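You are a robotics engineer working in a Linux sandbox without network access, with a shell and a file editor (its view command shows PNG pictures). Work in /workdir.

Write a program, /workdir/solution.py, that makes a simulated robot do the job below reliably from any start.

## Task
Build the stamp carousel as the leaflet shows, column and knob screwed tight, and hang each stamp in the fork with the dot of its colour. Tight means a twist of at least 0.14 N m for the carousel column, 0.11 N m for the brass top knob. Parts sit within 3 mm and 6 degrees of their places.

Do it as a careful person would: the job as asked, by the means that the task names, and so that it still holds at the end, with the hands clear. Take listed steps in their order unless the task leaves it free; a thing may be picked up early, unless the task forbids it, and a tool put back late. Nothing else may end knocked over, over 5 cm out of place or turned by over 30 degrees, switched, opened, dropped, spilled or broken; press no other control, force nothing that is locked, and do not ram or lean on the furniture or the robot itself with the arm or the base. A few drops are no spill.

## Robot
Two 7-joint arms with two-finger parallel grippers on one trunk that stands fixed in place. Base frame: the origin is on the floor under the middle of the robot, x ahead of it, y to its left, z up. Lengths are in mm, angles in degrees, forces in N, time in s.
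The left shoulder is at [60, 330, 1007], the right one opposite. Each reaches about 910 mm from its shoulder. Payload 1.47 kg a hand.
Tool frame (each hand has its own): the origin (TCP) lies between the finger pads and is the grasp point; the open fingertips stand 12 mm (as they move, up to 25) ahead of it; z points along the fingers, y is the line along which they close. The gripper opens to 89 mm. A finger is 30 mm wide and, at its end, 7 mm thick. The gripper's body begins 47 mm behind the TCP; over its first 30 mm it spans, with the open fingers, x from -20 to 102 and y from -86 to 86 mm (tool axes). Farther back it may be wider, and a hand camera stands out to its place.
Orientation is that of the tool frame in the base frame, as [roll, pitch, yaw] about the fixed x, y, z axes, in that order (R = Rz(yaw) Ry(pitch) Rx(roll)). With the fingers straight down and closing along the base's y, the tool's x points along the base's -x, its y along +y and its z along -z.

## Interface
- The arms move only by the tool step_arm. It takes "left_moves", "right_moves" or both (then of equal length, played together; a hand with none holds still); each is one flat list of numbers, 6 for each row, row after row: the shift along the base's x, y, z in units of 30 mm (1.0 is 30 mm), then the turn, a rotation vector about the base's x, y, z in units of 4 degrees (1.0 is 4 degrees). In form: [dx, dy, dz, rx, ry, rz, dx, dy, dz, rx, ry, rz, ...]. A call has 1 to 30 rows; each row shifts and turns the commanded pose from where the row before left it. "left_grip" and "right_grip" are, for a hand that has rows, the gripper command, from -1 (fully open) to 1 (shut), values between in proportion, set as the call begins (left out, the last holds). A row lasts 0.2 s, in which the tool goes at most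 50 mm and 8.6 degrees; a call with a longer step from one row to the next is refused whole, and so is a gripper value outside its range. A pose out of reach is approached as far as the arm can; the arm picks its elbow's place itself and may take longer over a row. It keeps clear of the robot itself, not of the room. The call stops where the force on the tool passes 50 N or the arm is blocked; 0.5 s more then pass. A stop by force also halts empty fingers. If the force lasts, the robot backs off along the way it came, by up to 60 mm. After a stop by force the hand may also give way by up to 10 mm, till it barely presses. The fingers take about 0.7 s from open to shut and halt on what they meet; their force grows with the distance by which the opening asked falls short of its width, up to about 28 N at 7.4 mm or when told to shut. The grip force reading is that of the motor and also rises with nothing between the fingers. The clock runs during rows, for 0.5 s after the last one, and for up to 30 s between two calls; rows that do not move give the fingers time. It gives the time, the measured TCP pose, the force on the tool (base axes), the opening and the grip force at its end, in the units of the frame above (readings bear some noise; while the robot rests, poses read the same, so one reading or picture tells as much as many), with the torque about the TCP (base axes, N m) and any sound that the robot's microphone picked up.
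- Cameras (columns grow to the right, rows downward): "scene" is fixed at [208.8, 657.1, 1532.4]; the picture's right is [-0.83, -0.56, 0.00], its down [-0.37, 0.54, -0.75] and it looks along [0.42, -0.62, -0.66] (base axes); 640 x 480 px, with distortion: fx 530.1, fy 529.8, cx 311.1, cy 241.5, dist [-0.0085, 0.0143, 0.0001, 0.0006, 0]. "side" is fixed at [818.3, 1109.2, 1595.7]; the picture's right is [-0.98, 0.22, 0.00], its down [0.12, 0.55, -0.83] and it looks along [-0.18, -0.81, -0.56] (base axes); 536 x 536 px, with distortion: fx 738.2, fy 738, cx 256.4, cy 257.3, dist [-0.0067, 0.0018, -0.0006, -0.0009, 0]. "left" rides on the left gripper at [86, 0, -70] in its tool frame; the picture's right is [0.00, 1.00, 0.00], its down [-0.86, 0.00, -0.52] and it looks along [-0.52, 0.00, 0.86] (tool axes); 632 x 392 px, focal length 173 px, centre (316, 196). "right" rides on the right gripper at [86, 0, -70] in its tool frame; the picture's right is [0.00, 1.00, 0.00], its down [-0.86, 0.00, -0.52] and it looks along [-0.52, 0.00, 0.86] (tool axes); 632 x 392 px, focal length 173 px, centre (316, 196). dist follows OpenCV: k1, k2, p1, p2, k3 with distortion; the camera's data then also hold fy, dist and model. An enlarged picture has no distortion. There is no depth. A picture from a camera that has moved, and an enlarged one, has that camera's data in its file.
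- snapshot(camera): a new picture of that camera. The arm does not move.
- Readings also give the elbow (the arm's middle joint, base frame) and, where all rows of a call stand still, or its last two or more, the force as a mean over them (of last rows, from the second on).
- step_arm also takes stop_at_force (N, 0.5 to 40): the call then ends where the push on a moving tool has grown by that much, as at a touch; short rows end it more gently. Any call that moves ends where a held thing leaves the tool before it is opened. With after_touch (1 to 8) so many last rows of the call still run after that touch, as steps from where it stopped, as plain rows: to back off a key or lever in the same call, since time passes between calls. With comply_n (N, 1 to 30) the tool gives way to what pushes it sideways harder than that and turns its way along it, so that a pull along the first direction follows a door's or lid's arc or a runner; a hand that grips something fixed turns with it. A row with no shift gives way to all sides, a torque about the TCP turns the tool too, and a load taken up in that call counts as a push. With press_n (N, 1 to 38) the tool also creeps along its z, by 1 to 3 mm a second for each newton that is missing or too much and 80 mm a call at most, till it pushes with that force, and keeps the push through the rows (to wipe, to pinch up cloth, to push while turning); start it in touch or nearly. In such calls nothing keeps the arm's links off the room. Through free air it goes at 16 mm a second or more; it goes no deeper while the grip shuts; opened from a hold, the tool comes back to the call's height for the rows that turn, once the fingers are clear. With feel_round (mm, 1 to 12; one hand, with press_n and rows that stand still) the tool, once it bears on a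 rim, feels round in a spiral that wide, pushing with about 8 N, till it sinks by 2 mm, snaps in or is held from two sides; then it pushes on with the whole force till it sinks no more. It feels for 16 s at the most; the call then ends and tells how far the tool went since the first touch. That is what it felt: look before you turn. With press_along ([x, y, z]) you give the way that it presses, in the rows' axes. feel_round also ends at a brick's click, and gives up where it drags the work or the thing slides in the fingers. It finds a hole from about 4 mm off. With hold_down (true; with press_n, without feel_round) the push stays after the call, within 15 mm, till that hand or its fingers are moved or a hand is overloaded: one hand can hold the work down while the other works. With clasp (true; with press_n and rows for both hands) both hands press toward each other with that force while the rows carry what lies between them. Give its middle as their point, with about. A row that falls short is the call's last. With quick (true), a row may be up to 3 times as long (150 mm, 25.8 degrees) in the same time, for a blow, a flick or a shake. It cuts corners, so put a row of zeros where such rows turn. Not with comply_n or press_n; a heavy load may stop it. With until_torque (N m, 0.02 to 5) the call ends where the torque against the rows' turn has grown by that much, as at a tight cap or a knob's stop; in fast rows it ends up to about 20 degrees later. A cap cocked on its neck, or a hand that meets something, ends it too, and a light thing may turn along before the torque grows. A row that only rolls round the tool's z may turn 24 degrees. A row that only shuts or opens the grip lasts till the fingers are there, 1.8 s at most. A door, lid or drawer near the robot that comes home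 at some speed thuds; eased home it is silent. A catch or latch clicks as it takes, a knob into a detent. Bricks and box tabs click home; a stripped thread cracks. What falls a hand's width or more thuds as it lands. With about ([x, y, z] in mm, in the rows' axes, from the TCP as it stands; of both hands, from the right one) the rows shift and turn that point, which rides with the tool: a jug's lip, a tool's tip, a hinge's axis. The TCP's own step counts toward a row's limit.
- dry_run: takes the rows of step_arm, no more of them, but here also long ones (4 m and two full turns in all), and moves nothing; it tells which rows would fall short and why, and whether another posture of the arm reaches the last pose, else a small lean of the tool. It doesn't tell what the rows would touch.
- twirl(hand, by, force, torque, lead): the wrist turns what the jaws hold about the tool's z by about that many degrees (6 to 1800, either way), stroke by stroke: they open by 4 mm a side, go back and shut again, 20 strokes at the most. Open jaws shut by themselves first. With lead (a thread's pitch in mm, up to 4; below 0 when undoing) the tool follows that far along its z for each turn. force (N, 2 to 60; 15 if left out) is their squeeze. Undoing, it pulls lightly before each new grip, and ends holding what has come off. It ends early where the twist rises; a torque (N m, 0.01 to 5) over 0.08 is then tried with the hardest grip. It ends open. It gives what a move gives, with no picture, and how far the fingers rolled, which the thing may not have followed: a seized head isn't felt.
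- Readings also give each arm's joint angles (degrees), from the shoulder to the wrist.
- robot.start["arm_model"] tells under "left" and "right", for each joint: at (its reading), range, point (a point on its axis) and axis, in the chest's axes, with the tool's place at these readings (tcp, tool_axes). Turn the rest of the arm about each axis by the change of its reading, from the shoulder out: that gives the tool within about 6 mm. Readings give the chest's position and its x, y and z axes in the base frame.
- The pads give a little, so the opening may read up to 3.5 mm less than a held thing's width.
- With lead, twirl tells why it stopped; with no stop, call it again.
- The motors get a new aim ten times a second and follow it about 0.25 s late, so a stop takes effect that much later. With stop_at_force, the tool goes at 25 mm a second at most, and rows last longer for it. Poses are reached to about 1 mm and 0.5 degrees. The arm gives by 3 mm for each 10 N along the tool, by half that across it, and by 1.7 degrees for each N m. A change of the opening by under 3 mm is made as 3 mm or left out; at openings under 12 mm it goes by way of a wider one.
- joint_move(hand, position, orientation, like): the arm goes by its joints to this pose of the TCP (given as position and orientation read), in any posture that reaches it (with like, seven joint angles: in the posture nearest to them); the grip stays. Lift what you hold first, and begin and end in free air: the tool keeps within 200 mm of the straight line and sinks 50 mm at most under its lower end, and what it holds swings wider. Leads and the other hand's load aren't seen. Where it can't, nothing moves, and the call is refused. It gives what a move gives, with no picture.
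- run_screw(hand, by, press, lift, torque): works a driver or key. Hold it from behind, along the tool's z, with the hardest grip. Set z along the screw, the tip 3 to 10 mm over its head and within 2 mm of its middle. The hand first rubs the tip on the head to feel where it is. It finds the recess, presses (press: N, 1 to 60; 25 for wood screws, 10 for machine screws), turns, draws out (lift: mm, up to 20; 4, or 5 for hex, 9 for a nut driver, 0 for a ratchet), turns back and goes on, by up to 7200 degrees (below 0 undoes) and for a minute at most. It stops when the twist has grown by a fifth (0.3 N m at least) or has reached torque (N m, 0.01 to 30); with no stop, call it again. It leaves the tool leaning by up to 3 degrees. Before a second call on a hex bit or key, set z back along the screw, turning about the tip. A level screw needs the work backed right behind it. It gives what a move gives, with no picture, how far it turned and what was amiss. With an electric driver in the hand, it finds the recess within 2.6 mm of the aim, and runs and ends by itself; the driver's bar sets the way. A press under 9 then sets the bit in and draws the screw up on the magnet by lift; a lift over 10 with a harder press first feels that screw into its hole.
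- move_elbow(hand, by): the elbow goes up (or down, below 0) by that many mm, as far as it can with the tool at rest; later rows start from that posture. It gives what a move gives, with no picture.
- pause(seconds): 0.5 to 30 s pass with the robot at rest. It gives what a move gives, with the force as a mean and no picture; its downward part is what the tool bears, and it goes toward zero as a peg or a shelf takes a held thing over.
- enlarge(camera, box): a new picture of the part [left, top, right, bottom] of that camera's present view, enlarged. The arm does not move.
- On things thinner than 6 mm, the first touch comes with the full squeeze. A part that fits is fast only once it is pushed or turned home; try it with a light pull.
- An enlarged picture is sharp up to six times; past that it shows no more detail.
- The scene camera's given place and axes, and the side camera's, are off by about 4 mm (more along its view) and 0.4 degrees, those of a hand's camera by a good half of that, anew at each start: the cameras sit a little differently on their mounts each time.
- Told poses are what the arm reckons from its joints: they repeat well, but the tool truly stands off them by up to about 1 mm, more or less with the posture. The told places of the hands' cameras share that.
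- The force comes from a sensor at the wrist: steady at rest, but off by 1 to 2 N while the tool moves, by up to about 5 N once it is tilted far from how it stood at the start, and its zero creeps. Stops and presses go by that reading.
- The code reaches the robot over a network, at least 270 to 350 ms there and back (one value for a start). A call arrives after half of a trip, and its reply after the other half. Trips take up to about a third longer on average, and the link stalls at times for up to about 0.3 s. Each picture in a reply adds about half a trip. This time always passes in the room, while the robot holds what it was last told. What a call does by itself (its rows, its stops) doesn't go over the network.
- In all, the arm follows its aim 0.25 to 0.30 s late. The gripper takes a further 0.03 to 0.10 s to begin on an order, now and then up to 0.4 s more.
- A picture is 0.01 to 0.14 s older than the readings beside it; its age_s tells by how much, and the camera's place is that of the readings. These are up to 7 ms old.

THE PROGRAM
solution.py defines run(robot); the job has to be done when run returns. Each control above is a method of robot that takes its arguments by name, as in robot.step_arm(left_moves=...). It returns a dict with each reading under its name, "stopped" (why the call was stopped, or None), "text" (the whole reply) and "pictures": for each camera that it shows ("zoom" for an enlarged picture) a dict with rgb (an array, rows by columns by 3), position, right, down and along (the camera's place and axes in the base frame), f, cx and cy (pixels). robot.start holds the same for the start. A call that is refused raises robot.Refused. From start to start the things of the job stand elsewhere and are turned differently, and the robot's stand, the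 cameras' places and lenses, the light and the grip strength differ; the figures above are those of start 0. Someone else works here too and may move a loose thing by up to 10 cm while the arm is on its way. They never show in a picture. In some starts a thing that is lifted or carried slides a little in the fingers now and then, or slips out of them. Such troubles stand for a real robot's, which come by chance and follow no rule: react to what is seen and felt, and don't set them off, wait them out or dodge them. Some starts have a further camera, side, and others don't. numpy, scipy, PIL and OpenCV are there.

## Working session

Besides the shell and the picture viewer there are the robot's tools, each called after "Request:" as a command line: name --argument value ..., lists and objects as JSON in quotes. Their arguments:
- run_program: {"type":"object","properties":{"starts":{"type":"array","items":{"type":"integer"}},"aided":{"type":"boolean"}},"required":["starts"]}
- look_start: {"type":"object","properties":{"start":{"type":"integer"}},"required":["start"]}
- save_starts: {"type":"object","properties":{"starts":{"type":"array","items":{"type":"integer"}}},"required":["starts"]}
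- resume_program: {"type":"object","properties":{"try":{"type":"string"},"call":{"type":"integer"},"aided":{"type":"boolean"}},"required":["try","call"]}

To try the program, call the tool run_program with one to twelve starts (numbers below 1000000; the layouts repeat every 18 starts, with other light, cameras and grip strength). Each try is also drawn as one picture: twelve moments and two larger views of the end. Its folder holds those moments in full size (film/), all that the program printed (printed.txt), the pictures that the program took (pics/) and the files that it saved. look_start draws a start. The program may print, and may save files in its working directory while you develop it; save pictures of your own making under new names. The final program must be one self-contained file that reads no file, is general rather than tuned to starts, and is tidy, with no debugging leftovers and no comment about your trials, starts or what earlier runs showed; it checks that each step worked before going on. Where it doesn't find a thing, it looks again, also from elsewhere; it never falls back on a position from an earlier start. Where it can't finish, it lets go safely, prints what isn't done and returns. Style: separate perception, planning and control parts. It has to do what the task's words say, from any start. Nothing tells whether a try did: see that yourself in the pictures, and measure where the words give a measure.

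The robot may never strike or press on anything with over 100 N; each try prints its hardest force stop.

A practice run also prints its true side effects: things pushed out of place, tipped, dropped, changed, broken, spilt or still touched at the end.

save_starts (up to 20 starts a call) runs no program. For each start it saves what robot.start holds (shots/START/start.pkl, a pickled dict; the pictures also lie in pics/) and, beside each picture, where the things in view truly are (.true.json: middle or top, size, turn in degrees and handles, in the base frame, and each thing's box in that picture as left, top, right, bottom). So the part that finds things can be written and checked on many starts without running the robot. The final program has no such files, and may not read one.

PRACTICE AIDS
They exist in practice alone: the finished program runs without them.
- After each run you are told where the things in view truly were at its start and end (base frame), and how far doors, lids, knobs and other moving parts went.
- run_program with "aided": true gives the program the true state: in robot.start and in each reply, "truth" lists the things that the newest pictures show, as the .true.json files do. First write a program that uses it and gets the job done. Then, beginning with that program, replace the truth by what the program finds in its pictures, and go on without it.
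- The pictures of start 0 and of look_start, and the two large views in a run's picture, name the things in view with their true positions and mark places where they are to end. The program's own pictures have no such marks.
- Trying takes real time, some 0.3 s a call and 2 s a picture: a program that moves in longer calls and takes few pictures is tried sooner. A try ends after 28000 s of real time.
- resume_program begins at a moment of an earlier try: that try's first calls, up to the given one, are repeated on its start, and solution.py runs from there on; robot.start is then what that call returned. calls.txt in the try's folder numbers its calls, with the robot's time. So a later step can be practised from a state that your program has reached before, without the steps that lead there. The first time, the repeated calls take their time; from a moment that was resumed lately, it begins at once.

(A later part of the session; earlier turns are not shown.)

```bash
cd /workdir; cp -r src src_v4; cat src/p1*
```

```text
"""Builds the stamp carousel: column on foot, wheel on column, knob on top, six stamps in their forks.

Lengths are in mm and angles in degrees. The file has five parts: models, perception, planning,
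control and the job. A hand's pose is q = (x, y, z, azimuth, tilt): the tool's x points toward the
azimuth, the fingers lean that way by the tilt, and the line along which they close stays level.
"""
import itertools
from functools import lru_cache, partial

import cv2
import numpy as np
from scipy.optimize import least_squares, linear_sum_assignment
from scipy.sparse import coo_matrix
from scipy.sparse.csgraph import dijkstra
from scipy.spatial.transform import Rotation

# ======================================================================================
# Models: frames, solids, the parts and the hand
# ======================================================================================

TABLE = 800.0
WORK_AREA = (330.0, 940.0, -620.0, 620.0)
SHOULDERS = {"left": np.array([60.0, 330.0, 1007.0]), "right": np.array([60.0, -330.0, 1007.0])}
COLOURS = ("red", "yellow", "green", "blue", "purple", "black")

COLUMN_SEAT, WHEEL_SEAT, KNOB_SEAT = 24.0, 130.0, 152.0    # heights over the foot's underside
PLATE = 3.0                                                # thickness of the wheel
DOT_RING, FORK_RING = 32.0, 56.6                           # radii on the wheel
STAMP_HANG = 54.0                                          # height of a stamp's head underside
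STAMP_BLOCK = 19.8, 10.3, 17.0                             # half length, half depth and top of its block
LEAFLET_LEAN = 30.0
FINGERTIP = 25.5                                           # ahead of the TCP, fingers near shut
UP, UPRIGHT = np.array([0.0, 0.0, 1.0]), np.eye(4)


class Trouble(Exception):
    """A step did not work out; it may be tried again."""


def wrap(angle):
    return (np.asarray(angle) + 180.0) % 360.0 - 180.0


def unit(vectors):
    return vectors / (np.linalg.norm(vectors, axis=-1, keepdims=True) + 1e-9)


def dot(a, b):
    return (a * b).sum(-1, keepdims=True)


def heading(angle):
    return np.array([np.cos(np.radians(angle)), np.sin(np.radians(angle)), 0.0])


def frame(place=(0, 0, 0), yaw=0.0, pitch=0.0, roll=0.0):
    result = np.eye(4)
    result[:3, :3] = Rotation.from_euler("xyz", [roll, pitch, yaw], degrees=True).as_matrix()
    result[:3, 3] = place
    return result


def nudge(step):
    """The frame for a shift (three numbers) and a rotation vector (three more)."""
    result = np.eye(4)
    result[:3, :3] = Rotation.from_rotvec(step[3:6], degrees=True).as_matrix()
    result[:3, 3] = step[:3]
    return result


def inverse(pose):
    return np.linalg.inv(pose)


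def carry(pose, points):
    """Points moved by a frame, or by each of a stack of frames."""
    shift = pose[..., None, :3, 3] if pose.ndim > 2 else pose[:3, 3]
    return np.asarray(points, float) @ np.swapaxes(pose[..., :3, :3], -1, -2) + shift


def on_table(point):
    return np.r_[point[:2], TABLE]


def yaw_of(pose):
    return float(np.degrees(np.arctan2(-pose[0, 1], pose[1, 1])))


def lean_of(pose):
    return float(np.degrees(np.arccos(np.clip(pose[2, 2], -1, 1))))


def tool_frame(q):
    q = np.asarray(q, float)
    ca, sa = np.cos(np.radians(q[..., 3])), np.sin(np.radians(q[..., 3]))
    ct, st = np.cos(np.radians(q[..., 4])), np.sin(np.radians(q[..., 4]))
    zero = np.zeros_like(ca)
    rows = [[ct * ca, sa, st * ca, q[..., 0]], [ct * sa, -ca, st * sa, q[..., 1]],
            [st, zero, -ct, q[..., 2]], [zero, zero, zero, zero + 1]]
    return np.stack([np.stack(row, -1) for row in rows], -2)


def tool_pose(tool):
    azimuth = np.degrees(np.arctan2(tool[0, 1], -tool[1, 1]))
    return np.r_[tool[:3, 3], azimuth, np.degrees(np.arctan2(tool[2, 0], -tool[2, 2]))]


def shifted(q, shift):
    return np.asarray(q, float) + np.r_[shift, 0.0, 0.0]


def raised(q, height):
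    return shifted(q, (0.0, 0.0, height))


class Solid:
    """A convex piece: its corners give the outline, a box or cylinder round it the distance."""

    def __init__(self, corners, is_round):
        self.corners, self.is_round = np.asarray(corners, float), is_round
        low, high = self.corners.min(0), self.corners.max(0)
        self.middle, self.half = (low + high) / 2, (high - low) / 2

    def distance(self, points):
        gap = np.abs(points - self.middle)
        if self.is_round:
            gap = np.stack([np.hypot(gap[..., 0], gap[..., 1]), gap[..., 2]], -1) - self.half[1:]
        else:
            gap = gap - self.half
        return np.linalg.norm(np.maximum(gap, 0), axis=-1) + np.minimum(gap.max(-1), 0)

    def skin(self, step):
        """Points spread over the surface, about a step apart."""
        axes = [np.linspace(-h, h, int(np.ceil(2 * h / step)) + 1) for h in self.half]
        points = np.stack(np.meshgrid(*axes), -1).reshape(-1, 3)
        points = points[(np.abs(points) > self.half - 1e-6).any(1)]
        if self.is_round:
            radius = np.maximum(np.hypot(points[:, 0], points[:, 1]), 1e-6)
            points[:, :2] *= np.minimum(1, self.half[0] / radius)[:, None]
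        return points + self.middle


def turned(*profile, at=(0, 0, 0)):
    """A solid of revolution through these (radius, height) points."""
    count = 4 * int(4 * np.sqrt(max(r for r, _ in profile)))
    angles = np.linspace(0, 2 * np.pi, count, endpoint=False)
    rings = [np.c_[r * np.cos(angles), r * np.sin(angles), np.full(count, z)] for r, z in profile]
    return Solid(np.concatenate(rings) + at, True)


def block(xs, ys, zs):
    return Solid(list(itertools.product(xs, ys, zs)), False)


class Part:
    """A thing of the job: its shape, how it is gripped, and where it is believed to be."""

    def __init__(self, name, paint, solids, grip_height=0.0, lowest_tip=0.0, width=0.0, yaws=(0,)):
        self.name, self.paint, self.solids = name, paint, solids
        self.grip_height, self.lowest_tip, self.width = grip_height, lowest_tip, width
        self.corners = np.concatenate([solid.corners for solid in solids])
        self.skin = np.concatenate([solid.skin(11.0) for solid in solids])
        self.height, self.radius = self.corners[:, 2].max(), np.hypot(*self.corners[:, :2].T).max()
        self.spine = np.linspace(0, self.height, 4)[:, None] * UP
        self.yaws = yaws            # the turns about its axis at which it looks different
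        self.marks = solids         # what is measured for an exact pose
        self.landmarks = self.corners[::7]      # what a good view of it shows
        self.faces = []             # flat tops whose rims show within the outline
        self.cores = [solids[0].middle, grip_height * UP]       # points at which its paint shows
        self.bulk = solids          # what the hand keeps clear of
        self.slices = solids        # what hides other things
        self.falls = []             # the ways it can lie on the table
        self.balance = grip_height  # where along its axis it is taken when it lies
        self.least_clarity = 0.5    # at which it counts as seen
        self.pose = None
        self.mounted = False
        self.is_lost = False        # the pose is only where to look first
        self.label = 0.0            # stamps: evidence that the label is on the -y face of the pose

    @property
    def place(self):
        return self.pose[:3, 3]

    @property
    def spot(self):
        """Where the part is on the table, or over it."""
        return on_table(carry(self.pose, self.balance * UP))

    @property
    def is_fallen(self):
        return lean_of(self.pose) > 30

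    @property
    def is_upside_down(self):
        return lean_of(self.pose) > 150

    @property
    def heights(self):
        """Of its lowest and its highest point over the table."""
        heights = carry(self.pose, self.corners)[:, 2] - TABLE
        return heights.min(), heights.max()

    def lying(self, tilt, turn=0.0):
        """The part turned about its axis, tipped over toward x, and laid on the level z = 0."""
        pose = frame(pitch=tilt) @ frame(-self.balance * UP, turn)
        return frame(-carry(pose, self.corners)[:, 2].min() * UP) @ pose

    def stance(self):
        """How the part rests, whatever its spot and the direction in which it points."""
        direction = np.degrees(np.arctan2(*self.pose[1::-1, 2])) if self.is_fallen else yaw_of(self.pose)
        return inverse(frame(self.spot, direction)) @ self.pose

    def sinkage(self, width):
        """How far the part has slid down, at least, if the fingers hold it where it is only this wide."""
        radii, heights = np.hypot(*self.corners[:, :2].T), self.corners[:, 2]
        thin = (heights > self.grip_height) & (radii < width / 2 + 2)
        return heights[thin].min(initial=self.height) - self.lowest_tip

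    def mismatch(self, pose):
        """How far the part is from this pose, at whichever end that is more."""
        ends = [(0, 0, 0), (0, 0, self.height), (40 * (len(self.yaws) > 1), 0, 0)]
        return np.linalg.norm(carry(pose, ends) - carry(self.pose, ends), axis=1).max()


def make_stamp(colour):
    length, depth, top = STAMP_BLOCK
    solids = [block((-length, length), (-depth, depth), (3, top)), turned((8.3, top), (8.3, 20), (4.75, 32)),
              turned((4.75, 32), (4.75, 54)), turned((10.9, 54), (12, 65.7), (7.7, 74))]
    stamp = Part(colour + " stamp", colour, solids, 65.7, 56.5, 24.0, range(0, 180, 15))
    stamp.faces, stamp.landmarks, stamp.least_clarity = [turned((7.7, 74))], solids[0].skin(8.0), 0.4
    stamp.falls = [stamp.lying(88.4, 90), stamp.lying(99.1)]
    return stamp


def make_wheel():
    wheel = Part("wheel", "any", [turned((75, 0), (75, PLATE)), turned((13, PLATE), (13, 21))],
                 13.0, 5.0, 26.0, range(0, 60, 6))
    wheel.marks = [turned((6.05, PLATE), at=DOT_RING * heading(60 * k)) for k in range(6)]
    wheel.faces = [turned((13, 21)), turned((5.25, 21))]
    wheel.landmarks = np.concatenate([mark.corners[::7] for mark in wheel.marks])
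    return wheel


def make_foot():
    solids = [turned((63.65, 0), (63.65, 9), (61.7, 11), (13, 19)), turned((13, 19), (13, 24)),
              turned((4, 24), (4, 38))]
    foot = Part("foot", "black", solids, 22.0, 19.0, 26.0)
    foot.marks, foot.landmarks, foot.cores = solids[:1], solids[0].corners[::7], [(45, 0, 3), (-45, 0, 3)]
    return foot


def make_column():
    solids = [turned((11, 0), (11, 106)), turned((5, 106), (5, 128)), turned((3, 128), (3, 139))]
    column = Part("column", "steel", solids, 93.0, 80.0, 22.0)
    column.faces, column.least_clarity, column.balance = [turned((11, 106))], 0.55, 66.0
    column.falls = [column.lying(90)]
    return column


def make_knob():
    solids = [turned((8, 0), (8, 15)), turned((14, 15), (14, 25), (12.3, 26.6))]
    knob = Part("knob", "brass", solids, 20.0, 5.0, 28.0)
    knob.falls = [knob.lying(90), knob.lying(68.2), knob.lying(180)]
    return knob


def make_leaflet():
    """Its frame stands at the middle of the lower edge, with z up the leaning sheet."""
    sheet = block((0, 5), np.linspace(-210, 210, 9), np.linspace(0, 300, 9))
    leaflet = Part("leaflet", "grey", [sheet])
    leaflet.cores = [(0, 0, 6)]
    leaflet.bulk = [block((-4, 150), (-214, 214), (-4, 304))]
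    leaflet.slices = [block((0, 5), np.linspace(-210, 210, 9), (z, z + 15)) for z in range(0, 300, 15)]
    return leaflet


CAMERA_MOUNT = np.array([[0, -0.8559, -0.5172, 86], [1, 0, 0, 0], [0, -0.5172, 0.8559, -70], [0, 0, 0, 1]])
PICTURE = (632, 392)
FOCAL = 173.3


@lru_cache(maxsize=None)
def finger_solids(opening):
    """Fingers, linkage and palm in the tool frame, at an opening in whole mm."""
    tip = np.interp(opening, (22, 40, 60, 89), (FINGERTIP, 24.5, 21.5, 13))
    solids = [block((-20, 20), (-52, 52), (-80, -47))]
    for side in (-1, 1):
        inner = side * opening / 2
        solids += [block((-14, 14), (inner, inner + side * 7), (tip - 16, tip)),
                   block((-15, 15), (inner, inner + side * 13), (tip - 40, tip - 16)),
                   block((-16, 16), (inner, inner + side * 22), (tip - 58, tip - 40)),
                   block((-16, 16), (inner, inner + side * 42), (-80, tip - 58))]
    return solids


@lru_cache(maxsize=None)
def hand_skin(opening):
    """Points on the whole hand in the tool frame: fingers, body, camera with its stalk, wrist."""
    bulk = [block((-29, 29), (-52, 52), (-110, -80)), block((-38, 38), (-52, 52), (-150, -110)),
            block((66, 106), (-24, 24), (-92, -47)), block((38, 80), (-10, 10), (-135, -85)),
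            block((-64, -38), (-22, 22), (-155, -100)), turned((50, -290), (50, -150))]
    return np.concatenate([solid.skin(12.0) for solid in finger_solids(opening)]
                          + [solid.skin(20.0) for solid in bulk])


class Scene:
    """All that is believed about the things on the table."""

    def __init__(self):
        self.leaflet, self.foot, self.column = make_leaflet(), make_foot(), make_column()
        self.wheel, self.knob = make_wheel(), make_knob()
        self.stamps = [make_stamp(colour) for colour in COLOURS]
        self.parts = [self.leaflet, self.foot, self.wheel, *self.stamps, self.knob, self.column]
        self.forks = {}         # colour: direction of its fork in the wheel's frame
        self.dot_misfits = np.zeros((6, len(COLOURS)))      # of each dot with each colour, summed
        self.table_span = None  # the corners of a rectangle that is known to be table
        self.is_surveyed = False
        self.loading_side = None    # the direction in which a fork best faces while it gets its stamp

    def floor(self):
        """The height below which the hand may not go: over everything, while nothing is known."""
        return TABLE - 3 if self.is_surveyed else TABLE + self.column.height

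    def wall(self):
        return 700.0 if self.leaflet.pose is None else self.leaflet.place[0] + 180

    def is_open(self, spots):
        """For each spot on the table: whether it is not under or behind the leaflet."""
        if self.leaflet.pose is None:
            return np.ones(len(spots), bool)
        local = carry(inverse(frame(self.leaflet.place, yaw_of(self.leaflet.pose))), spots)
        return (local[:, 0] < 0) | (np.abs(local[:, 1]) > 210)

    def tallest_loose(self, load):
        loose = [part for part in self.parts[1:] if not part.mounted and not (load and part is load[0])]
        return TABLE + max(part.height for part in loose)

    def placed(self, without=()):
        return [part for part in self.parts if part.pose is not None and part not in without]

    def stances(self, part):
        """The ways in which a part may come to rest when dropped: on the table, the foot's rim or the wheel."""
        stances = [UPRIGHT, *part.falls]
        if part is self.wheel:
            stances.append(frame(7 * UP))
        if part is self.knob and self.wheel.mounted:
            stances += [frame((WHEEL_SEAT + PLATE) * UP) @ stance for stance in stances]
        return stances

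    def loading_spot(self):
        """The spot on the table over which stamps are lifted to their forks."""
        return self.foot.spot + (0 if self.loading_side is None else 115 * heading(self.loading_side))

    def off_loading_side(self, stamp, turn=0.0):
        """By what angle the stamp's fork would miss the loading side after this turn of the wheel."""
        return abs(wrap(yaw_of(self.wheel.pose) + self.forks[stamp.paint] + turn - self.loading_side))

    def misturn(self, stamp):
        return abs(wrap(yaw_of(stamp.pose) - yaw_of(self.seat(stamp))))

    def hangs_right(self, stamp):
        return stamp.mounted and np.linalg.norm(stamp.place - self.seat(stamp)[:3, 3]) < 2.3 and self.misturn(stamp) < 3.8

    def seat(self, part):
        """Where a part belongs on the carousel."""
        if part in self.stamps:
            fork = self.forks[part.paint]
            spot = FORK_RING * heading(fork) + (0, 0, PLATE - STAMP_HANG)
            return self.wheel.pose @ frame(spot, fork + 90)
        height = {self.column: COLUMN_SEAT, self.wheel: WHEEL_SEAT, self.knob: KNOB_SEAT}[part]
        return frame(self.foot.place + (0, 0, height))
```

```bash
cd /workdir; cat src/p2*
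```

```text
# ======================================================================================
# Perception: the parts' outlines are matched with the hand cameras' pictures
# ======================================================================================

# Log(red / green), log(blue / green) and log brightness, each as a difference from the table's.
PAINTS = {"red": (1.59, 0.03, -1.0), "yellow": (0.2, -1.96, -0.6), "green": (-1.03, -0.84, -1.0),
          "blue": (-0.42, 1.18, -0.8), "purple": (0.52, 1.16, -0.65), "black": (-0.05, 0.1, -1.2),
          "brass": (0.32, -1.02, -0.7)}


def ramp(value, zero, one):
    return np.clip((value - zero) / (one - zero), 0, 1)


def best_of(options):
    """The (score, thing) pair with the highest score."""
    return max(options, key=lambda option: option[0])


def sample(image, pixels):
    """The image's values at these (column, row) positions."""
    flat = pixels.reshape(-1, 2).astype(np.float32)
    count = len(flat)
    grid = np.concatenate([flat, np.zeros((1024 - count % 1024, 2), np.float32)]).reshape(-1, 1024, 2)
    values = cv2.remap(image, grid, None, cv2.INTER_LINEAR, borderMode=cv2.BORDER_REPLICATE)
    return values.reshape(-1, *image.shape[2:])[:count].reshape(pixels.shape[:-1] + image.shape[2:])


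class Camera:
    """What is learnt about a hand camera: its error on the mount, and the table's colour in it."""

    def __init__(self):
        self.error = np.eye(4)
        self.table_tint = np.zeros(3, np.float32)


class View:
    """The geometry of what a hand camera sees from one pose."""

    def __init__(self, camera, tool, opening, load=None):
        self.camera, self.tool, self.opening, self.load = camera, tool, int(round(opening)), load
        self.size, self.focal, self.centre = PICTURE, FOCAL, np.array(PICTURE) / 2

    @property
    def eye(self):
        return self.tool @ CAMERA_MOUNT @ self.camera.error

    def project(self, points):
        local = carry(inverse(self.eye), points)
        return local[..., :2] / np.maximum(local[..., 2:], 1.0) * self.focal + self.centre - 0.5

    def scale(self, points):
        """Pixels for each mm at these points."""
        return self.focal / np.maximum(carry(inverse(self.eye), points)[..., 2], 20.0)

    def cover(self, scene, subject):
        """For each pixel, the height below which the subject may be hidden by something else."""
        shapes = [(np.inf, carry(self.tool, solid.corners)) for solid in finger_solids(self.opening)]
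        if self.load and self.load[0] is not subject:
            part, grasp = self.load
            shapes += [(np.inf, carry(self.tool @ grasp, solid.corners)) for solid in part.solids]
        reach = np.inf          # things that stand farther off than this are behind the subject
        if subject.pose is not None and not subject.is_lost:
            reach = np.linalg.norm(carry(subject.pose, subject.corners)[:, :2] - self.eye[:2, 3], axis=1).max() + 12
        for part in scene.placed(without=[subject]):
            corners = [carry(part.pose, solid.corners) for solid in part.slices]
            shapes += [(points[:, 2].max(), points) for points in corners if part.radius > 50
                       or np.linalg.norm(points[:, :2] - self.eye[:2, 3], axis=1).min() < reach]
        heights = np.zeros(self.size[::-1], np.float32)
        for top, points in sorted(shapes, key=lambda shape: shape[0]):
            points = points[carry(inverse(self.eye), points)[:, 2] > 10]
            if len(points) > 2:
                hull = cv2.convexHull(self.project(points).round().astype(np.int32))
                cv2.fillConvexPoly(heights, hull, float(min(top, 5000.0)))
        rim = 2 * int(1 + self.focal / FOCAL) + 1
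        heights = cv2.dilate(heights, np.ones((rim, rim), np.uint8))
        heights[:3], heights[-3:], heights[:, :3], heights[:, -3:] = (5000.0,) * 4
        return heights

    def shows(self, cover, points):
        return sample(cover, self.project(points)) < points[..., 2] + 2.0


class Picture(View):
    """A view with its image."""

    def __init__(self, camera, data, opening, load=None):
        left, _, right = np.linalg.svd(np.array([data["right"], data["down"], data["along"]], float).T)
        eye = np.eye(4)
        eye[:3, :3], eye[:3, 3] = left @ right, data["position"]
        super().__init__(camera, eye @ inverse(CAMERA_MOUNT), opening, load)
        self.size, self.focal = data["rgb"].shape[1::-1], data["f"]
        self.centre = np.array([data["cx"], data["cy"]], float)
        self.image = cv2.GaussianBlur(data["rgb"].astype(np.float32), (0, 0), 0.9)
        logs = np.log(self.image + 6)
        self.tints = np.dstack([logs[..., 0] - logs[..., 1], logs[..., 2] - logs[..., 1], logs.mean(2)])
        self.likenesses, self.fields = {}, {}

    def edges(self, blur):
        """For each pixel: the doubled direction across its edge, from 0 long (grain) to 1 (a clear edge)."""
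        if blur not in self.fields:
            logs = cv2.GaussianBlur(np.log(self.image + 6), (0, 0), 0.7 * blur - 0.6)
            dx, dy = blur * cv2.Sobel(logs, -1, 1, 0), blur * cv2.Sobel(logs, -1, 0, 1)
            xx, yy, xy = [cv2.GaussianBlur((a * b).sum(2), (0, 0), blur) for a, b in ((dx, dx), (dy, dy), (dx, dy))]
            field = np.dstack([xx - yy, 2 * xy])
            size = np.linalg.norm(field, axis=2) + 1e-9
            grain = np.sqrt(np.median(xx + yy)) + 0.005
            self.fields[blur] = (field * (ramp(np.sqrt(size) / grain, 0.7, 3.0) / size)[..., None]).astype(np.float32)
        return self.fields[blur]

    def likeness(self, paint):
        """How well each pixel agrees with a paint, from 0 to 1."""
        if paint not in self.likenesses:
            red, blue, light = np.moveaxis(self.tints - self.camera.table_tint, 2, 0)
            chroma = np.hypot(red, blue)
            if paint == "black":
                like = ramp(light, -0.45, -0.85) * ramp(chroma, 0.5, 0.3)
            elif paint == "grey":
                like = ramp(blue, 0.03, 0.08) * ramp(chroma, 0.4, 0.25) * ramp(light, -0.9, -0.6)
            elif paint == "steel":
                like = ramp(chroma, 0.35, 0.2) * ramp(light, -1.3, -0.9)
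            elif paint == "any":
                like = np.ones_like(red)
            else:
                tint = PAINTS[paint]
                off = np.abs(wrap(np.degrees(np.arctan2(blue, red) - np.arctan2(tint[1], tint[0]))))
                spread = 6 if paint in ("yellow", "brass") else 12
                like = ramp(off, 2 * spread, spread) * ramp(chroma / np.hypot(*tint[:2]), 0.2, 0.45)
            self.likenesses[paint] = like.astype(np.float32)
        return self.likenesses[paint]


def learn_table_tint(pictures):
    """The table fills most of the middle of the work area, so the median there is its colour."""
    grid = np.stack(np.meshgrid(np.arange(520, 700, 6), np.arange(-300, 400, 6), TABLE), -1).reshape(-1, 3)
    tints = []
    for picture in pictures:
        pixels = picture.project(grid)
        tints.append(sample(picture.tints, pixels[((pixels > 0) & (pixels < picture.size)).all(1)]))
    pictures[0].camera.table_tint = np.median(np.concatenate(tints), 0)


def outline(view, solids, pose, spacing):
    """Points of the part along its outline (own frame), and the outward normals in the picture."""
    eye = inverse(view.eye) @ pose
    corners = [solid.corners[carry(eye, solid.corners)[:, 2] > 20] for solid in solids]
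    rings = []
    for points in corners:
        if len(points) > 2:
            pixels = view.project(carry(pose, points))
            order = cv2.convexHull(pixels.astype(np.float32), returnPoints=False).ravel()
            along = np.roll(pixels[order], -1, 0) - pixels[order]
            length = np.linalg.norm(along, axis=1) + 1e-9
            rings.append((points[order], pixels[order], np.c_[along[:, 1], -along[:, 0]] / length[:, None], length))
    found, normals = [np.zeros((0, 3))], [np.zeros((0, 2))]
    for points, _, normal, length in rings:
        length = length / view.scale(carry(pose, points)).mean()
        walked = np.r_[0, np.cumsum(length)]
        stops = np.arange(spacing / 2, min(walked[-1], 4000), spacing)
        side = np.searchsorted(walked, stops) - 1
        share = ((stops - walked[side]) / length[side])[:, None]
        rim = points[side] * (1 - share) + np.roll(points, -1, 0)[side] * share
        pixels, free = view.project(carry(pose, rim)), np.ones(len(rim), bool)
        for other, their_pixels, their_normal, _ in rings:
            if other is not points and len(rim):
                free &= (pixels @ their_normal.T - (their_pixels * their_normal).sum(1)).max(1) > 1
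        found.append(rim[free])
        normals.append(normal[side][free])
    return np.concatenate(found), np.concatenate(normals)


class Look:
    """Some pictures, prepared for finding and measuring one part in them."""

    def __init__(self, scene, part, pictures):
        self.scene, self.part, self.pictures = scene, part, pictures
        self.covers = [picture.cover(scene, part) for picture in pictures]

    def __iter__(self):
        return zip(self.pictures, self.covers)

    def share(self, total, seen, traced):
        """The mean merit of the points seen, less where only a sliver of those traced is in sight."""
        return total / (np.maximum(seen, traced / max(len(self.pictures), 2)) + 10)

    def match(self, pose, shifts, slack):
        """For the pose moved by each shift: the share of its outline near an edge of its paint."""
        part, paint = self.part, self.part.paint
        total, count, traced = np.zeros(len(shifts)), np.zeros(len(shifts)), 0
        for picture, cover in self:
            rim, normals = outline(picture, part.solids, pose, 3.0 + part.radius / 12)
            if not len(rim):
                continue
            points = carry(pose, rim) + shifts[:, None]
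            pixels = picture.project(points)
            step = np.maximum(slack * picture.scale(carry(pose, rim)), 1.5)[:, None] * normals
            inner, outer = sample(picture.image, pixels - step), sample(picture.image, pixels + step)
            contrast = np.linalg.norm(inner - outer, axis=-1) / np.exp(picture.camera.table_tint[2])
            like = picture.likeness(paint)
            edge = ramp(contrast, 0.04, 0.2) * sample(like, pixels - step)
            if paint != "steel":
                edge *= 1 - 0.8 * sample(like, pixels + step)
            seen = sample(cover, pixels) < points[..., 2] + 2.0
            total, count, traced = total + (edge * seen).sum(1), count + seen.sum(1), traced + len(rim)
        return self.share(total, count, traced)

    def traces(self, picture, pose):
        """The lines by which the part is measured: points (own frame), normals, and the paint within."""
        part = self.part
        is_hung = part.mounted and part in self.scene.stamps
        groups = [(part.solids[-1:] if is_hung else part.marks, part.paint)]
        if carry(inverse(pose), picture.eye[:3, 3])[2] > part.height:
            groups += [([face], part.paint if part in self.scene.stamps else "any") for face in part.faces]
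        return [(*outline(picture, solids, pose, 1.5 + part.radius / 60), paint) for solids, paint in groups]

    def clarity(self, pose, shifts=np.zeros((1, 3))):
        """For the pose moved by each shift: the share of its lines that lie right on sharp edges."""
        total, count, traced = np.zeros(len(shifts)), np.zeros(len(shifts)), 0
        for picture, cover in self:
            blur = int(np.clip(picture.scale(carry(pose, (0, 0, self.part.height / 2))) / 2.2 + 0.5, 1, 3))
            for rim, normals, paint in self.traces(picture, pose):
                if len(rim):
                    points = carry(pose, rim) + shifts[:, None]
                    pixels = picture.project(points)
                    doubled = np.c_[normals[:, 0] ** 2 - normals[:, 1] ** 2, 2 * normals[:, 0] * normals[:, 1]]
                    edge = ramp((sample(picture.edges(blur), pixels) * doubled).sum(-1), 0.3, 0.9)
                    edge *= 0.2 + 0.8 * sample(picture.likeness(paint), pixels - 2.5 * blur * normals)
                    seen = sample(cover, pixels) < points[..., 2] + 2.0
                    total, count, traced = total + (edge * seen).sum(1), count + seen.sum(1), traced + len(rim)
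        return self.share(total, count, traced)

    def painted(self, points, paints):
        """For each paint and point: in what share of the pictures that show the point it has that paint."""
        total, count = np.zeros((len(paints), *points.shape[:-1])), np.zeros(points.shape[:-1])
        for picture, cover in self:
            pixels = picture.project(points)
            seen = sample(cover, pixels) < points[..., 2] + 2.0
            total += [seen * sample(picture.likeness(paint), pixels) for paint in paints]
            count += seen
        return total / np.maximum(count, 1)

    def colouring(self, pose, shifts):
        """For the pose moved by each shift: how much of the part's paint, or the wheel's dots, is there."""
        if self.part is self.scene.wheel:
            ring = [DOT_RING * heading(angle) + PLATE * UP for angle in range(0, 360, 12)]
            return self.painted(carry(pose, ring) + shifts[:, None], COLOURS[:-1]).max(2).mean(0)
        return self.painted(carry(pose, self.part.cores) + shifts[:, None], [self.part.paint])[0].max(1)

    def search(self, stances, area, step):
        """Likely (score, pose) pairs, the best first, for the part in these stances anywhere in the area."""
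        found, cell = [], 90.0
        offsets = np.arange(-cell / 2, cell / 2, step)
        shifts = np.stack(np.meshgrid(offsets, offsets, 0.0), -1).reshape(-1, 3)
        for x in np.arange(area[0], area[1], cell) + cell / 2:
            for y in np.arange(area[2], area[3], cell) + cell / 2:
                within = shifts[(shifts[:, 0] + x <= area[1]) & (shifts[:, 1] + y <= area[3])]
                within = within[self.scene.is_open(within + (x, y, TABLE))]
                for stance in stances if len(within) else ():
                    pose = frame((x, y, 0)) @ stance
                    scores = self.colouring(pose, within)
                    likely, scores = within[scores > 0.4], scores[scores > 0.4]
                    if len(likely):
                        if self.part is not self.scene.wheel:
                            scores = self.match(pose, likely, max(2.0, 0.75 * step))
                        found.append((scores.max(), frame(likely[scores.argmax()]) @ pose))
        return sorted(found, key=lambda option: -option[0])

    def best_turn(self, pose, yaws, shifts, rate=None):
        """The best (score, pose) among these turns about the upright and these shifts."""
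        middle, options = carry(pose, self.part.height / 2 * UP), []
        for yaw in yaws:
            turn = frame(middle, yaw) @ frame(-middle) @ pose
            scores = (rate or self.clarity)(turn, shifts)
            options.append((scores.max(), frame(shifts[scores.argmax()]) @ turn))
        return best_of(options)

    def square_up(self, pose, span, slack=3.0):
        """A stamp's pose, spun so that the top of its block runs along the edges near it; and how sharp they are."""
        length, depth, top = STAMP_BLOCK
        halves = np.array([length, depth, length, depth])
        along, out = np.meshgrid(np.linspace(-0.92, 0.92, 25), np.arange(-slack, slack + 0.1, 0.25))
        rims = np.array([carry(frame(yaw=90 * k), np.dstack([along * halves[k], halves[k - 1] + out, top + 0 * out]))
                         for k in range(4)])
        poses = [pose @ frame(yaw=spin) for spin in np.arange(-span, span + 0.1, 0.5)]
        points, scores = np.array([carry(each, rims) for each in poses]), 0.0
        for picture, cover in self:
            tints, seen = sample(picture.tints, picture.project(points)), picture.shows(cover, points)
            jumps = (tints[:, :, 2:] - tints[:, :, :-2]) * (seen[:, :, 2:] & seen[:, :, :-2])[..., None]
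            scores = scores + np.linalg.norm(jumps.mean(3), axis=-1).max(2) @ halves
        return scores.max(), poses[scores.argmax()]

    def fit(self, pose, doubt, basis=None, reach=2.0):
        """Pull the lines onto the edges. Doubt: how far each of the six motions of the basis may go."""
        basis = frame(pose[:3, 3]) if basis is None else basis
        free, motion = np.flatnonzero(doubt), np.zeros(6)

        def moved(by):
            return basis @ nudge(by) @ inverse(basis) @ pose

        def across(picture, rim, normals, by):
            return (picture.project(carry(moved(by), rim)) * normals).sum(1)

        for span in np.geomspace(reach, 0.8, 6):
            slopes, misses, weights = [np.zeros((0, len(free)))], [[]], [[]]
            for picture, cover in self:
                for rim, normals, paint in self.traces(picture, moved(motion)):
                    seen = picture.shows(cover, carry(moved(motion), rim))
                    if seen.sum() < 5:
                        continue
                    rim, normals = rim[seen], normals[seen]
                    points = carry(moved(motion), rim)
                    scale = picture.scale(points)
                    miss, weight = nearest_edges(picture, paint, picture.project(points), normals, span * scale)
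                    now = across(picture, rim, normals, motion)
                    slope = [across(picture, rim, normals, motion + 0.01 * np.eye(6)[k]) - now for k in free]
                    slopes.append(np.array(slope).T / 0.01 / scale[:, None])
                    misses.append(miss / scale)
                    weights.append(weight)
            slope, miss, weight = np.concatenate(slopes), np.concatenate(misses), np.concatenate(weights)
            change, prior = np.zeros(len(free)), 1 / np.array(doubt, float)[free] ** 2
            for _ in range(6):
                trust = weight / (1 + ((miss - slope @ change) / (span / 4)) ** 2) / 0.5 ** 2
                change = np.linalg.solve(slope.T @ (slope * trust[:, None]) + np.diag(prior),
                                         slope.T @ (trust * miss) - prior * motion[free])
            motion[free] += change
        return moved(motion)


def nearest_edges(picture, paint, pixels, normals, spans):
    """Along each normal: how many pixels off the likeliest edge lies, and a weight for it."""
    spans = np.maximum(spans, 2.0)
    ticks = np.linspace(-1.5, 1.5, 37)
    line = pixels[:, None] + (spans[:, None] * ticks)[..., None] * normals[:, None]
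    aside = 1.5 * np.c_[-normals[:, 1], normals[:, 0]][:, None]
    profile = sum(sample(picture.image, line + k * aside) for k in (-1, 0, 1)) / 3
    jump = np.linalg.norm(profile[:, 6:] - profile[:, :-6], axis=2) / np.exp(picture.camera.table_tint[2])
    like = sample(picture.likeness(paint), line - 1.5 * normals[:, None])[:, :-6]
    ticks = ticks[3:-3]
    peaks = (jump[:, 1:-1] >= jump[:, :-2]) & (jump[:, 1:-1] >= jump[:, 2:])
    merit = (np.sqrt(jump) * (0.15 + like) * np.exp(-ticks ** 2))[:, 1:-1] * peaks
    best, rows = merit.argmax(1) + 1, np.arange(len(pixels))
    before, peak, after = jump[rows, best - 1], jump[rows, best], jump[rows, best + 1]
    between = np.clip(0.5 * (before - after) / np.minimum(before - 2 * peak + after, -1e-9), -1, 1)
    weight = ramp(peak, 0.01, 0.1) * (0.15 + 0.85 * like[rows, best]) * peaks.any(1)
    return (ticks[best] + between * (ticks[1] - ticks[0])) * spans, weight


def around(place, radius):
    return place[0] - radius, place[0] + radius, place[1] - radius, place[1] + radius


def grid(radius, step):
    ticks = np.arange(-radius, radius + step / 2, step)
    return np.stack(np.meshgrid(ticks, ticks, 0.0), -1).reshape(-1, 3)


def find_leaflet(scene, pictures):
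    look = Look(scene, scene.leaflet, pictures)
    stances = [frame((0, 0, TABLE + 4), yaw, LEAFLET_LEAN) for yaw in (-6, -3, 0, 3, 6)]
    found = look.search(stances, (600, 950, -400, 400), 10.0)
    if not found or found[0][0] < 0.3:
        return None
    _, pose = look.best_turn(found[0][1], np.arange(-3, 3.1, 0.75), grid(12.5, 2.5), partial(look.match, slack=3.0))
    return look.fit(pose, (5, 5, 0, 0, 0, 2), reach=4.0)


def find_foot_roughly(scene, pictures):
    """The foot's pose in pictures of cameras that are not calibrated yet."""
    found = Look(scene, scene.foot, pictures).search([frame(TABLE * UP)], WORK_AREA, 6.0)
    return found[0][1] if found and found[0][0] > 0.3 else None


def calibrate_camera(scene, pictures):
    """Fit the camera's error and the foot's place to views of the foot. Returns whether they agree."""
    camera, looks = pictures[0].camera, [Look(scene, scene.foot, [picture]) for picture in pictures]
    guess = np.r_[np.zeros(6), scene.foot.place[:2]]

    def misses(guess, spots, depth_weight):
        eyes = [picture.tool @ CAMERA_MOUNT @ nudge(guess[:6]) for picture in pictures]
        miss = np.array([carry(inverse(eye), (*guess[6:], TABLE)) for eye in eyes]) - spots
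        return miss - (1 - depth_weight) * unit(spots) * dot(miss, unit(spots))

    def strain(guess, *measured):
        return np.r_[misses(guess, *measured).ravel() / 0.2, guess[:6] / (3, 3, 4, 0.3, 0.3, 0.3)]

    # How far off the foot is shows in its size, but only once its rim is followed all round.
    for radius, depth_weight in ((12, 0.0), (4, 0.0), (0, 0.3), (0, 0.3)):
        poses = [look.best_turn(frame((*guess[6:], TABLE)), (0,), grid(radius, 1.0))[1] for look in looks]
        poses = [look.fit(pose, (3, 3, 10 * depth_weight, 0, 0, 0)) for look, pose in zip(looks, poses)]
        clarity = min(look.clarity(pose)[0] for look, pose in zip(looks, poses))
        spots = np.array([carry(inverse(picture.eye), pose[:3, 3]) for picture, pose in zip(pictures, poses)])
        guess = least_squares(strain, guess, args=(spots, depth_weight), loss="soft_l1", f_scale=3).x
        camera.error = nudge(guess[:6])
    if clarity < 0.4 or np.linalg.norm(misses(guess, spots, depth_weight), axis=1).max() > 3:
        camera.error = np.eye(4)
        return False
    scene.foot.pose = frame((*guess[6:], TABLE))
    return True


def find_resting(scene, part, pictures, area, stance):
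    """The (score, pose) of a part that rests on the table in this stance, turned any way."""
    look = Look(scene, part, pictures)
    if 30 < lean_of(stance) < 150:
        rough_yaws, fine_yaws = range(0, 360, 15), range(-12, 13, 3)
    else:
        rough_yaws, fine_yaws = range(0, 180, 45) if part in scene.stamps else (0,), part.yaws
    step = 3.0 if part.radius < 50 and len(rough_yaws) < 10 else 4.5
    found = look.search([frame(TABLE * UP, yaw) @ stance for yaw in rough_yaws], area, step)
    if not found:
        return 0.0, None
    count, shifts = (12, grid(24 if len(fine_yaws) == 1 else 10, 1.0)) if part is scene.column else (2, grid(6, 1.0))
    _, pose = best_of(look.best_turn(pose, fine_yaws, shifts) for _, pose in found[:count])
    pose = look.fit(pose, (3, 3, 0, 0, 0, 8 * (len(fine_yaws) > 1)))
    return look.clarity(pose)[0], pose


def find_near(scene, part, pictures, pose, radius, yaws=(0,)):
    """The (score, pose) of a part that may have shifted or turned a little on its level."""
    look = Look(scene, part, pictures)
    pose = look.fit(look.best_turn(pose, yaws, grid(radius, 1.0))[1], (3, 3, 0, 0, 0, 3 * (len(yaws) > 1)))
    return look.clarity(pose)[0], pose


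def find_hanging(scene, stamp, picture):
    """The pose of a stamp in its fork, turned as its block and its label are seen to be, if they show clearly."""
    sharpness, pose = Look(scene, stamp, [picture]).square_up(stamp.pose, 90, 4.0)
    if sharpness < 4:
        return stamp.pose
    return pose @ frame(yaw=180 * (label_evidence(scene, stamp, [picture], pose) < -0.6))


def has_gone(scene, part, picture):
    """Whether the part's place is in plain view and shows nothing of it."""
    look, is_plain = Look(scene, part, [picture]), part is scene.column
    in_view = picture.shows(look.covers[0], carry(part.pose, part.skin)).mean() > 0.8
    if not in_view or picture.scale(part.place) < (0.6 if is_plain else 0.42):
        return False
    has_paint = not is_plain and look.colouring(part.pose, grid(3, 3)).max() > 0.3
    return not has_paint and look.clarity(part.pose, grid(4, 1)).max() < 0.3


def find_in_fingers(scene, picture):
    """The (score, grasp) of the held part. It mostly has only spun or sunk; more takes clear evidence."""
    part, grasp = picture.load
    look, before = Look(scene, part, [picture]), picture.tool @ grasp
    grip = carry(before, part.grip_height * UP)
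    upright, pivot = frame(grip, yaw_of(picture.tool)), picture.tool @ frame(carry(grasp, part.grip_height * UP))
    can_spin = len(part.yaws) > 1 and lean_of(before) < 30

    def rate(pose, shifts):
        change = carry(pose, part.corners[::5]) + shifts[:, None] - carry(before, part.corners[::5])
        change = np.linalg.norm(change, axis=2).max(1)
        return look.clarity(pose, shifts) - 0.05 * ramp(change, 1.5, 4) - 0.003 * change

    def shifts_of(xs, ys, zs):
        return np.stack(np.meshgrid(xs, ys, zs), -1).reshape(-1, 3) @ upright[:3, :3].T

    spins = range(-18, 19, 2) if can_spin else (0,)
    score, pose = look.best_turn(before, spins, shifts_of(0, (-0.5, 0, 0.5), np.arange(-22, 2, 0.5)), rate)
    swings = [pivot @ frame(pitch=swing) @ inverse(pivot) @ pose for swing in np.arange(-20, 21, 2)]
    shifts = shifts_of(np.arange(-6, 7), (-1, 0, 1), np.arange(-8, 9))
    swung_score, swung = best_of(look.best_turn(each, (0,), shifts, rate) for each in swings)
    if swung_score > max(1.4 * score, 0.4):
        pose = look.fit(swung, (0.7, 0.3, 0.7, 0.3, 1.0, 3.0 * can_spin), pivot)
        score = look.clarity(pose)[0]
    else:
        pose = look.fit(pose, (0, 0.5, 1.0, 0.5, 0.5, 2.0 * can_spin), upright)
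        sunk, spun = (carry(pose, part.grip_height * UP) - grip) * UP, yaw_of(pose @ inverse(before)) * can_spin
        score, pose = look.clarity(pose)[0], frame(grip + sunk, spun) @ frame(-grip) @ before
    if can_spin and part in scene.stamps:
        pose = look.square_up(pose, 25)[1]
    return score, inverse(picture.tool) @ pose


def label_evidence(scene, stamp, pictures, pose):
    """Above zero if the label is on the -y face of a stamp at this pose, below zero if on the other.

    A label shows by its lettering or by the lack of paint. From afar, a shaded one looks black."""
    evidence, xs = 0.0, np.linspace(-14, 14, 29)
    for picture, cover in Look(scene, stamp, pictures):
        is_sharp = ramp(picture.scale(pose[:3, 3]), 1.0, 1.6)
        for side in (-1, 1):
            face = carry(pose, [[(x, STAMP_BLOCK[1] * side, z) for z in (8, 10, 12)] for x in xs])
            facing = side * pose[:3, 1] @ unit(picture.eye[:3, 3] - face.mean((0, 1)))
            weight = ramp(facing, 0.25, 0.5) * ramp(picture.shows(cover, face).mean(), 0.85, 1.0)
            tints = sample(picture.tints, picture.project(face)).reshape(len(xs), -1)
            ripple = (tints - np.polyval(np.polyfit(xs, tints, 1), xs[:, None])).std(0).reshape(3, 3)
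            lettered = ramp(np.median(np.linalg.norm(ripple, axis=1)), 0.11, 0.18)
            bare = ramp(sample(picture.likeness(stamp.paint), picture.project(face)).mean(), 0.4, 0.1)
            plain = (1 - max(bare, lettered)) * (is_sharp if stamp.paint == "black" else 1)
            evidence += side * weight * (plain - max(bare, lettered * is_sharp))
    return float(evidence)


def read_dots(scene, pictures, pose):
    """The wheel's pose, turned by sixths so that its dots agree with those seen before; notes their colours."""
    misfits, paints = np.zeros((6, len(COLOURS))), np.array([PAINTS[colour] for colour in COLOURS])
    for picture, cover in Look(scene, scene.wheel, pictures):
        for k in range(6):
            spot = carry(pose, DOT_RING * heading(60 * k) + grid(2, 2) + (0, 0, PLATE))
            if picture.shows(cover, spot).all():
                tint = np.median(sample(picture.tints, picture.project(spot)), 0) - picture.camera.table_tint
                misfit = np.linalg.norm((tint - paints) * (1, 1, 0.4), axis=1)
                misfits[k] += np.minimum(misfit, 1.5) * min(picture.scale(spot[0]), 2.0)
    sums = [scene.dot_misfits + np.roll(misfits, -k, 0) for k in range(6)]
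    sixths = int(np.argmin([total[linear_sum_assignment(total)].sum() + 0.01 * k for k, total in enumerate(sums)]))
    scene.dot_misfits = sums[sixths]
    scene.forks = {COLOURS[colour]: 60.0 * k for k, colour in zip(*linear_sum_assignment(sums[sixths]))}
    return pose @ frame(yaw=60 * sixths)
```

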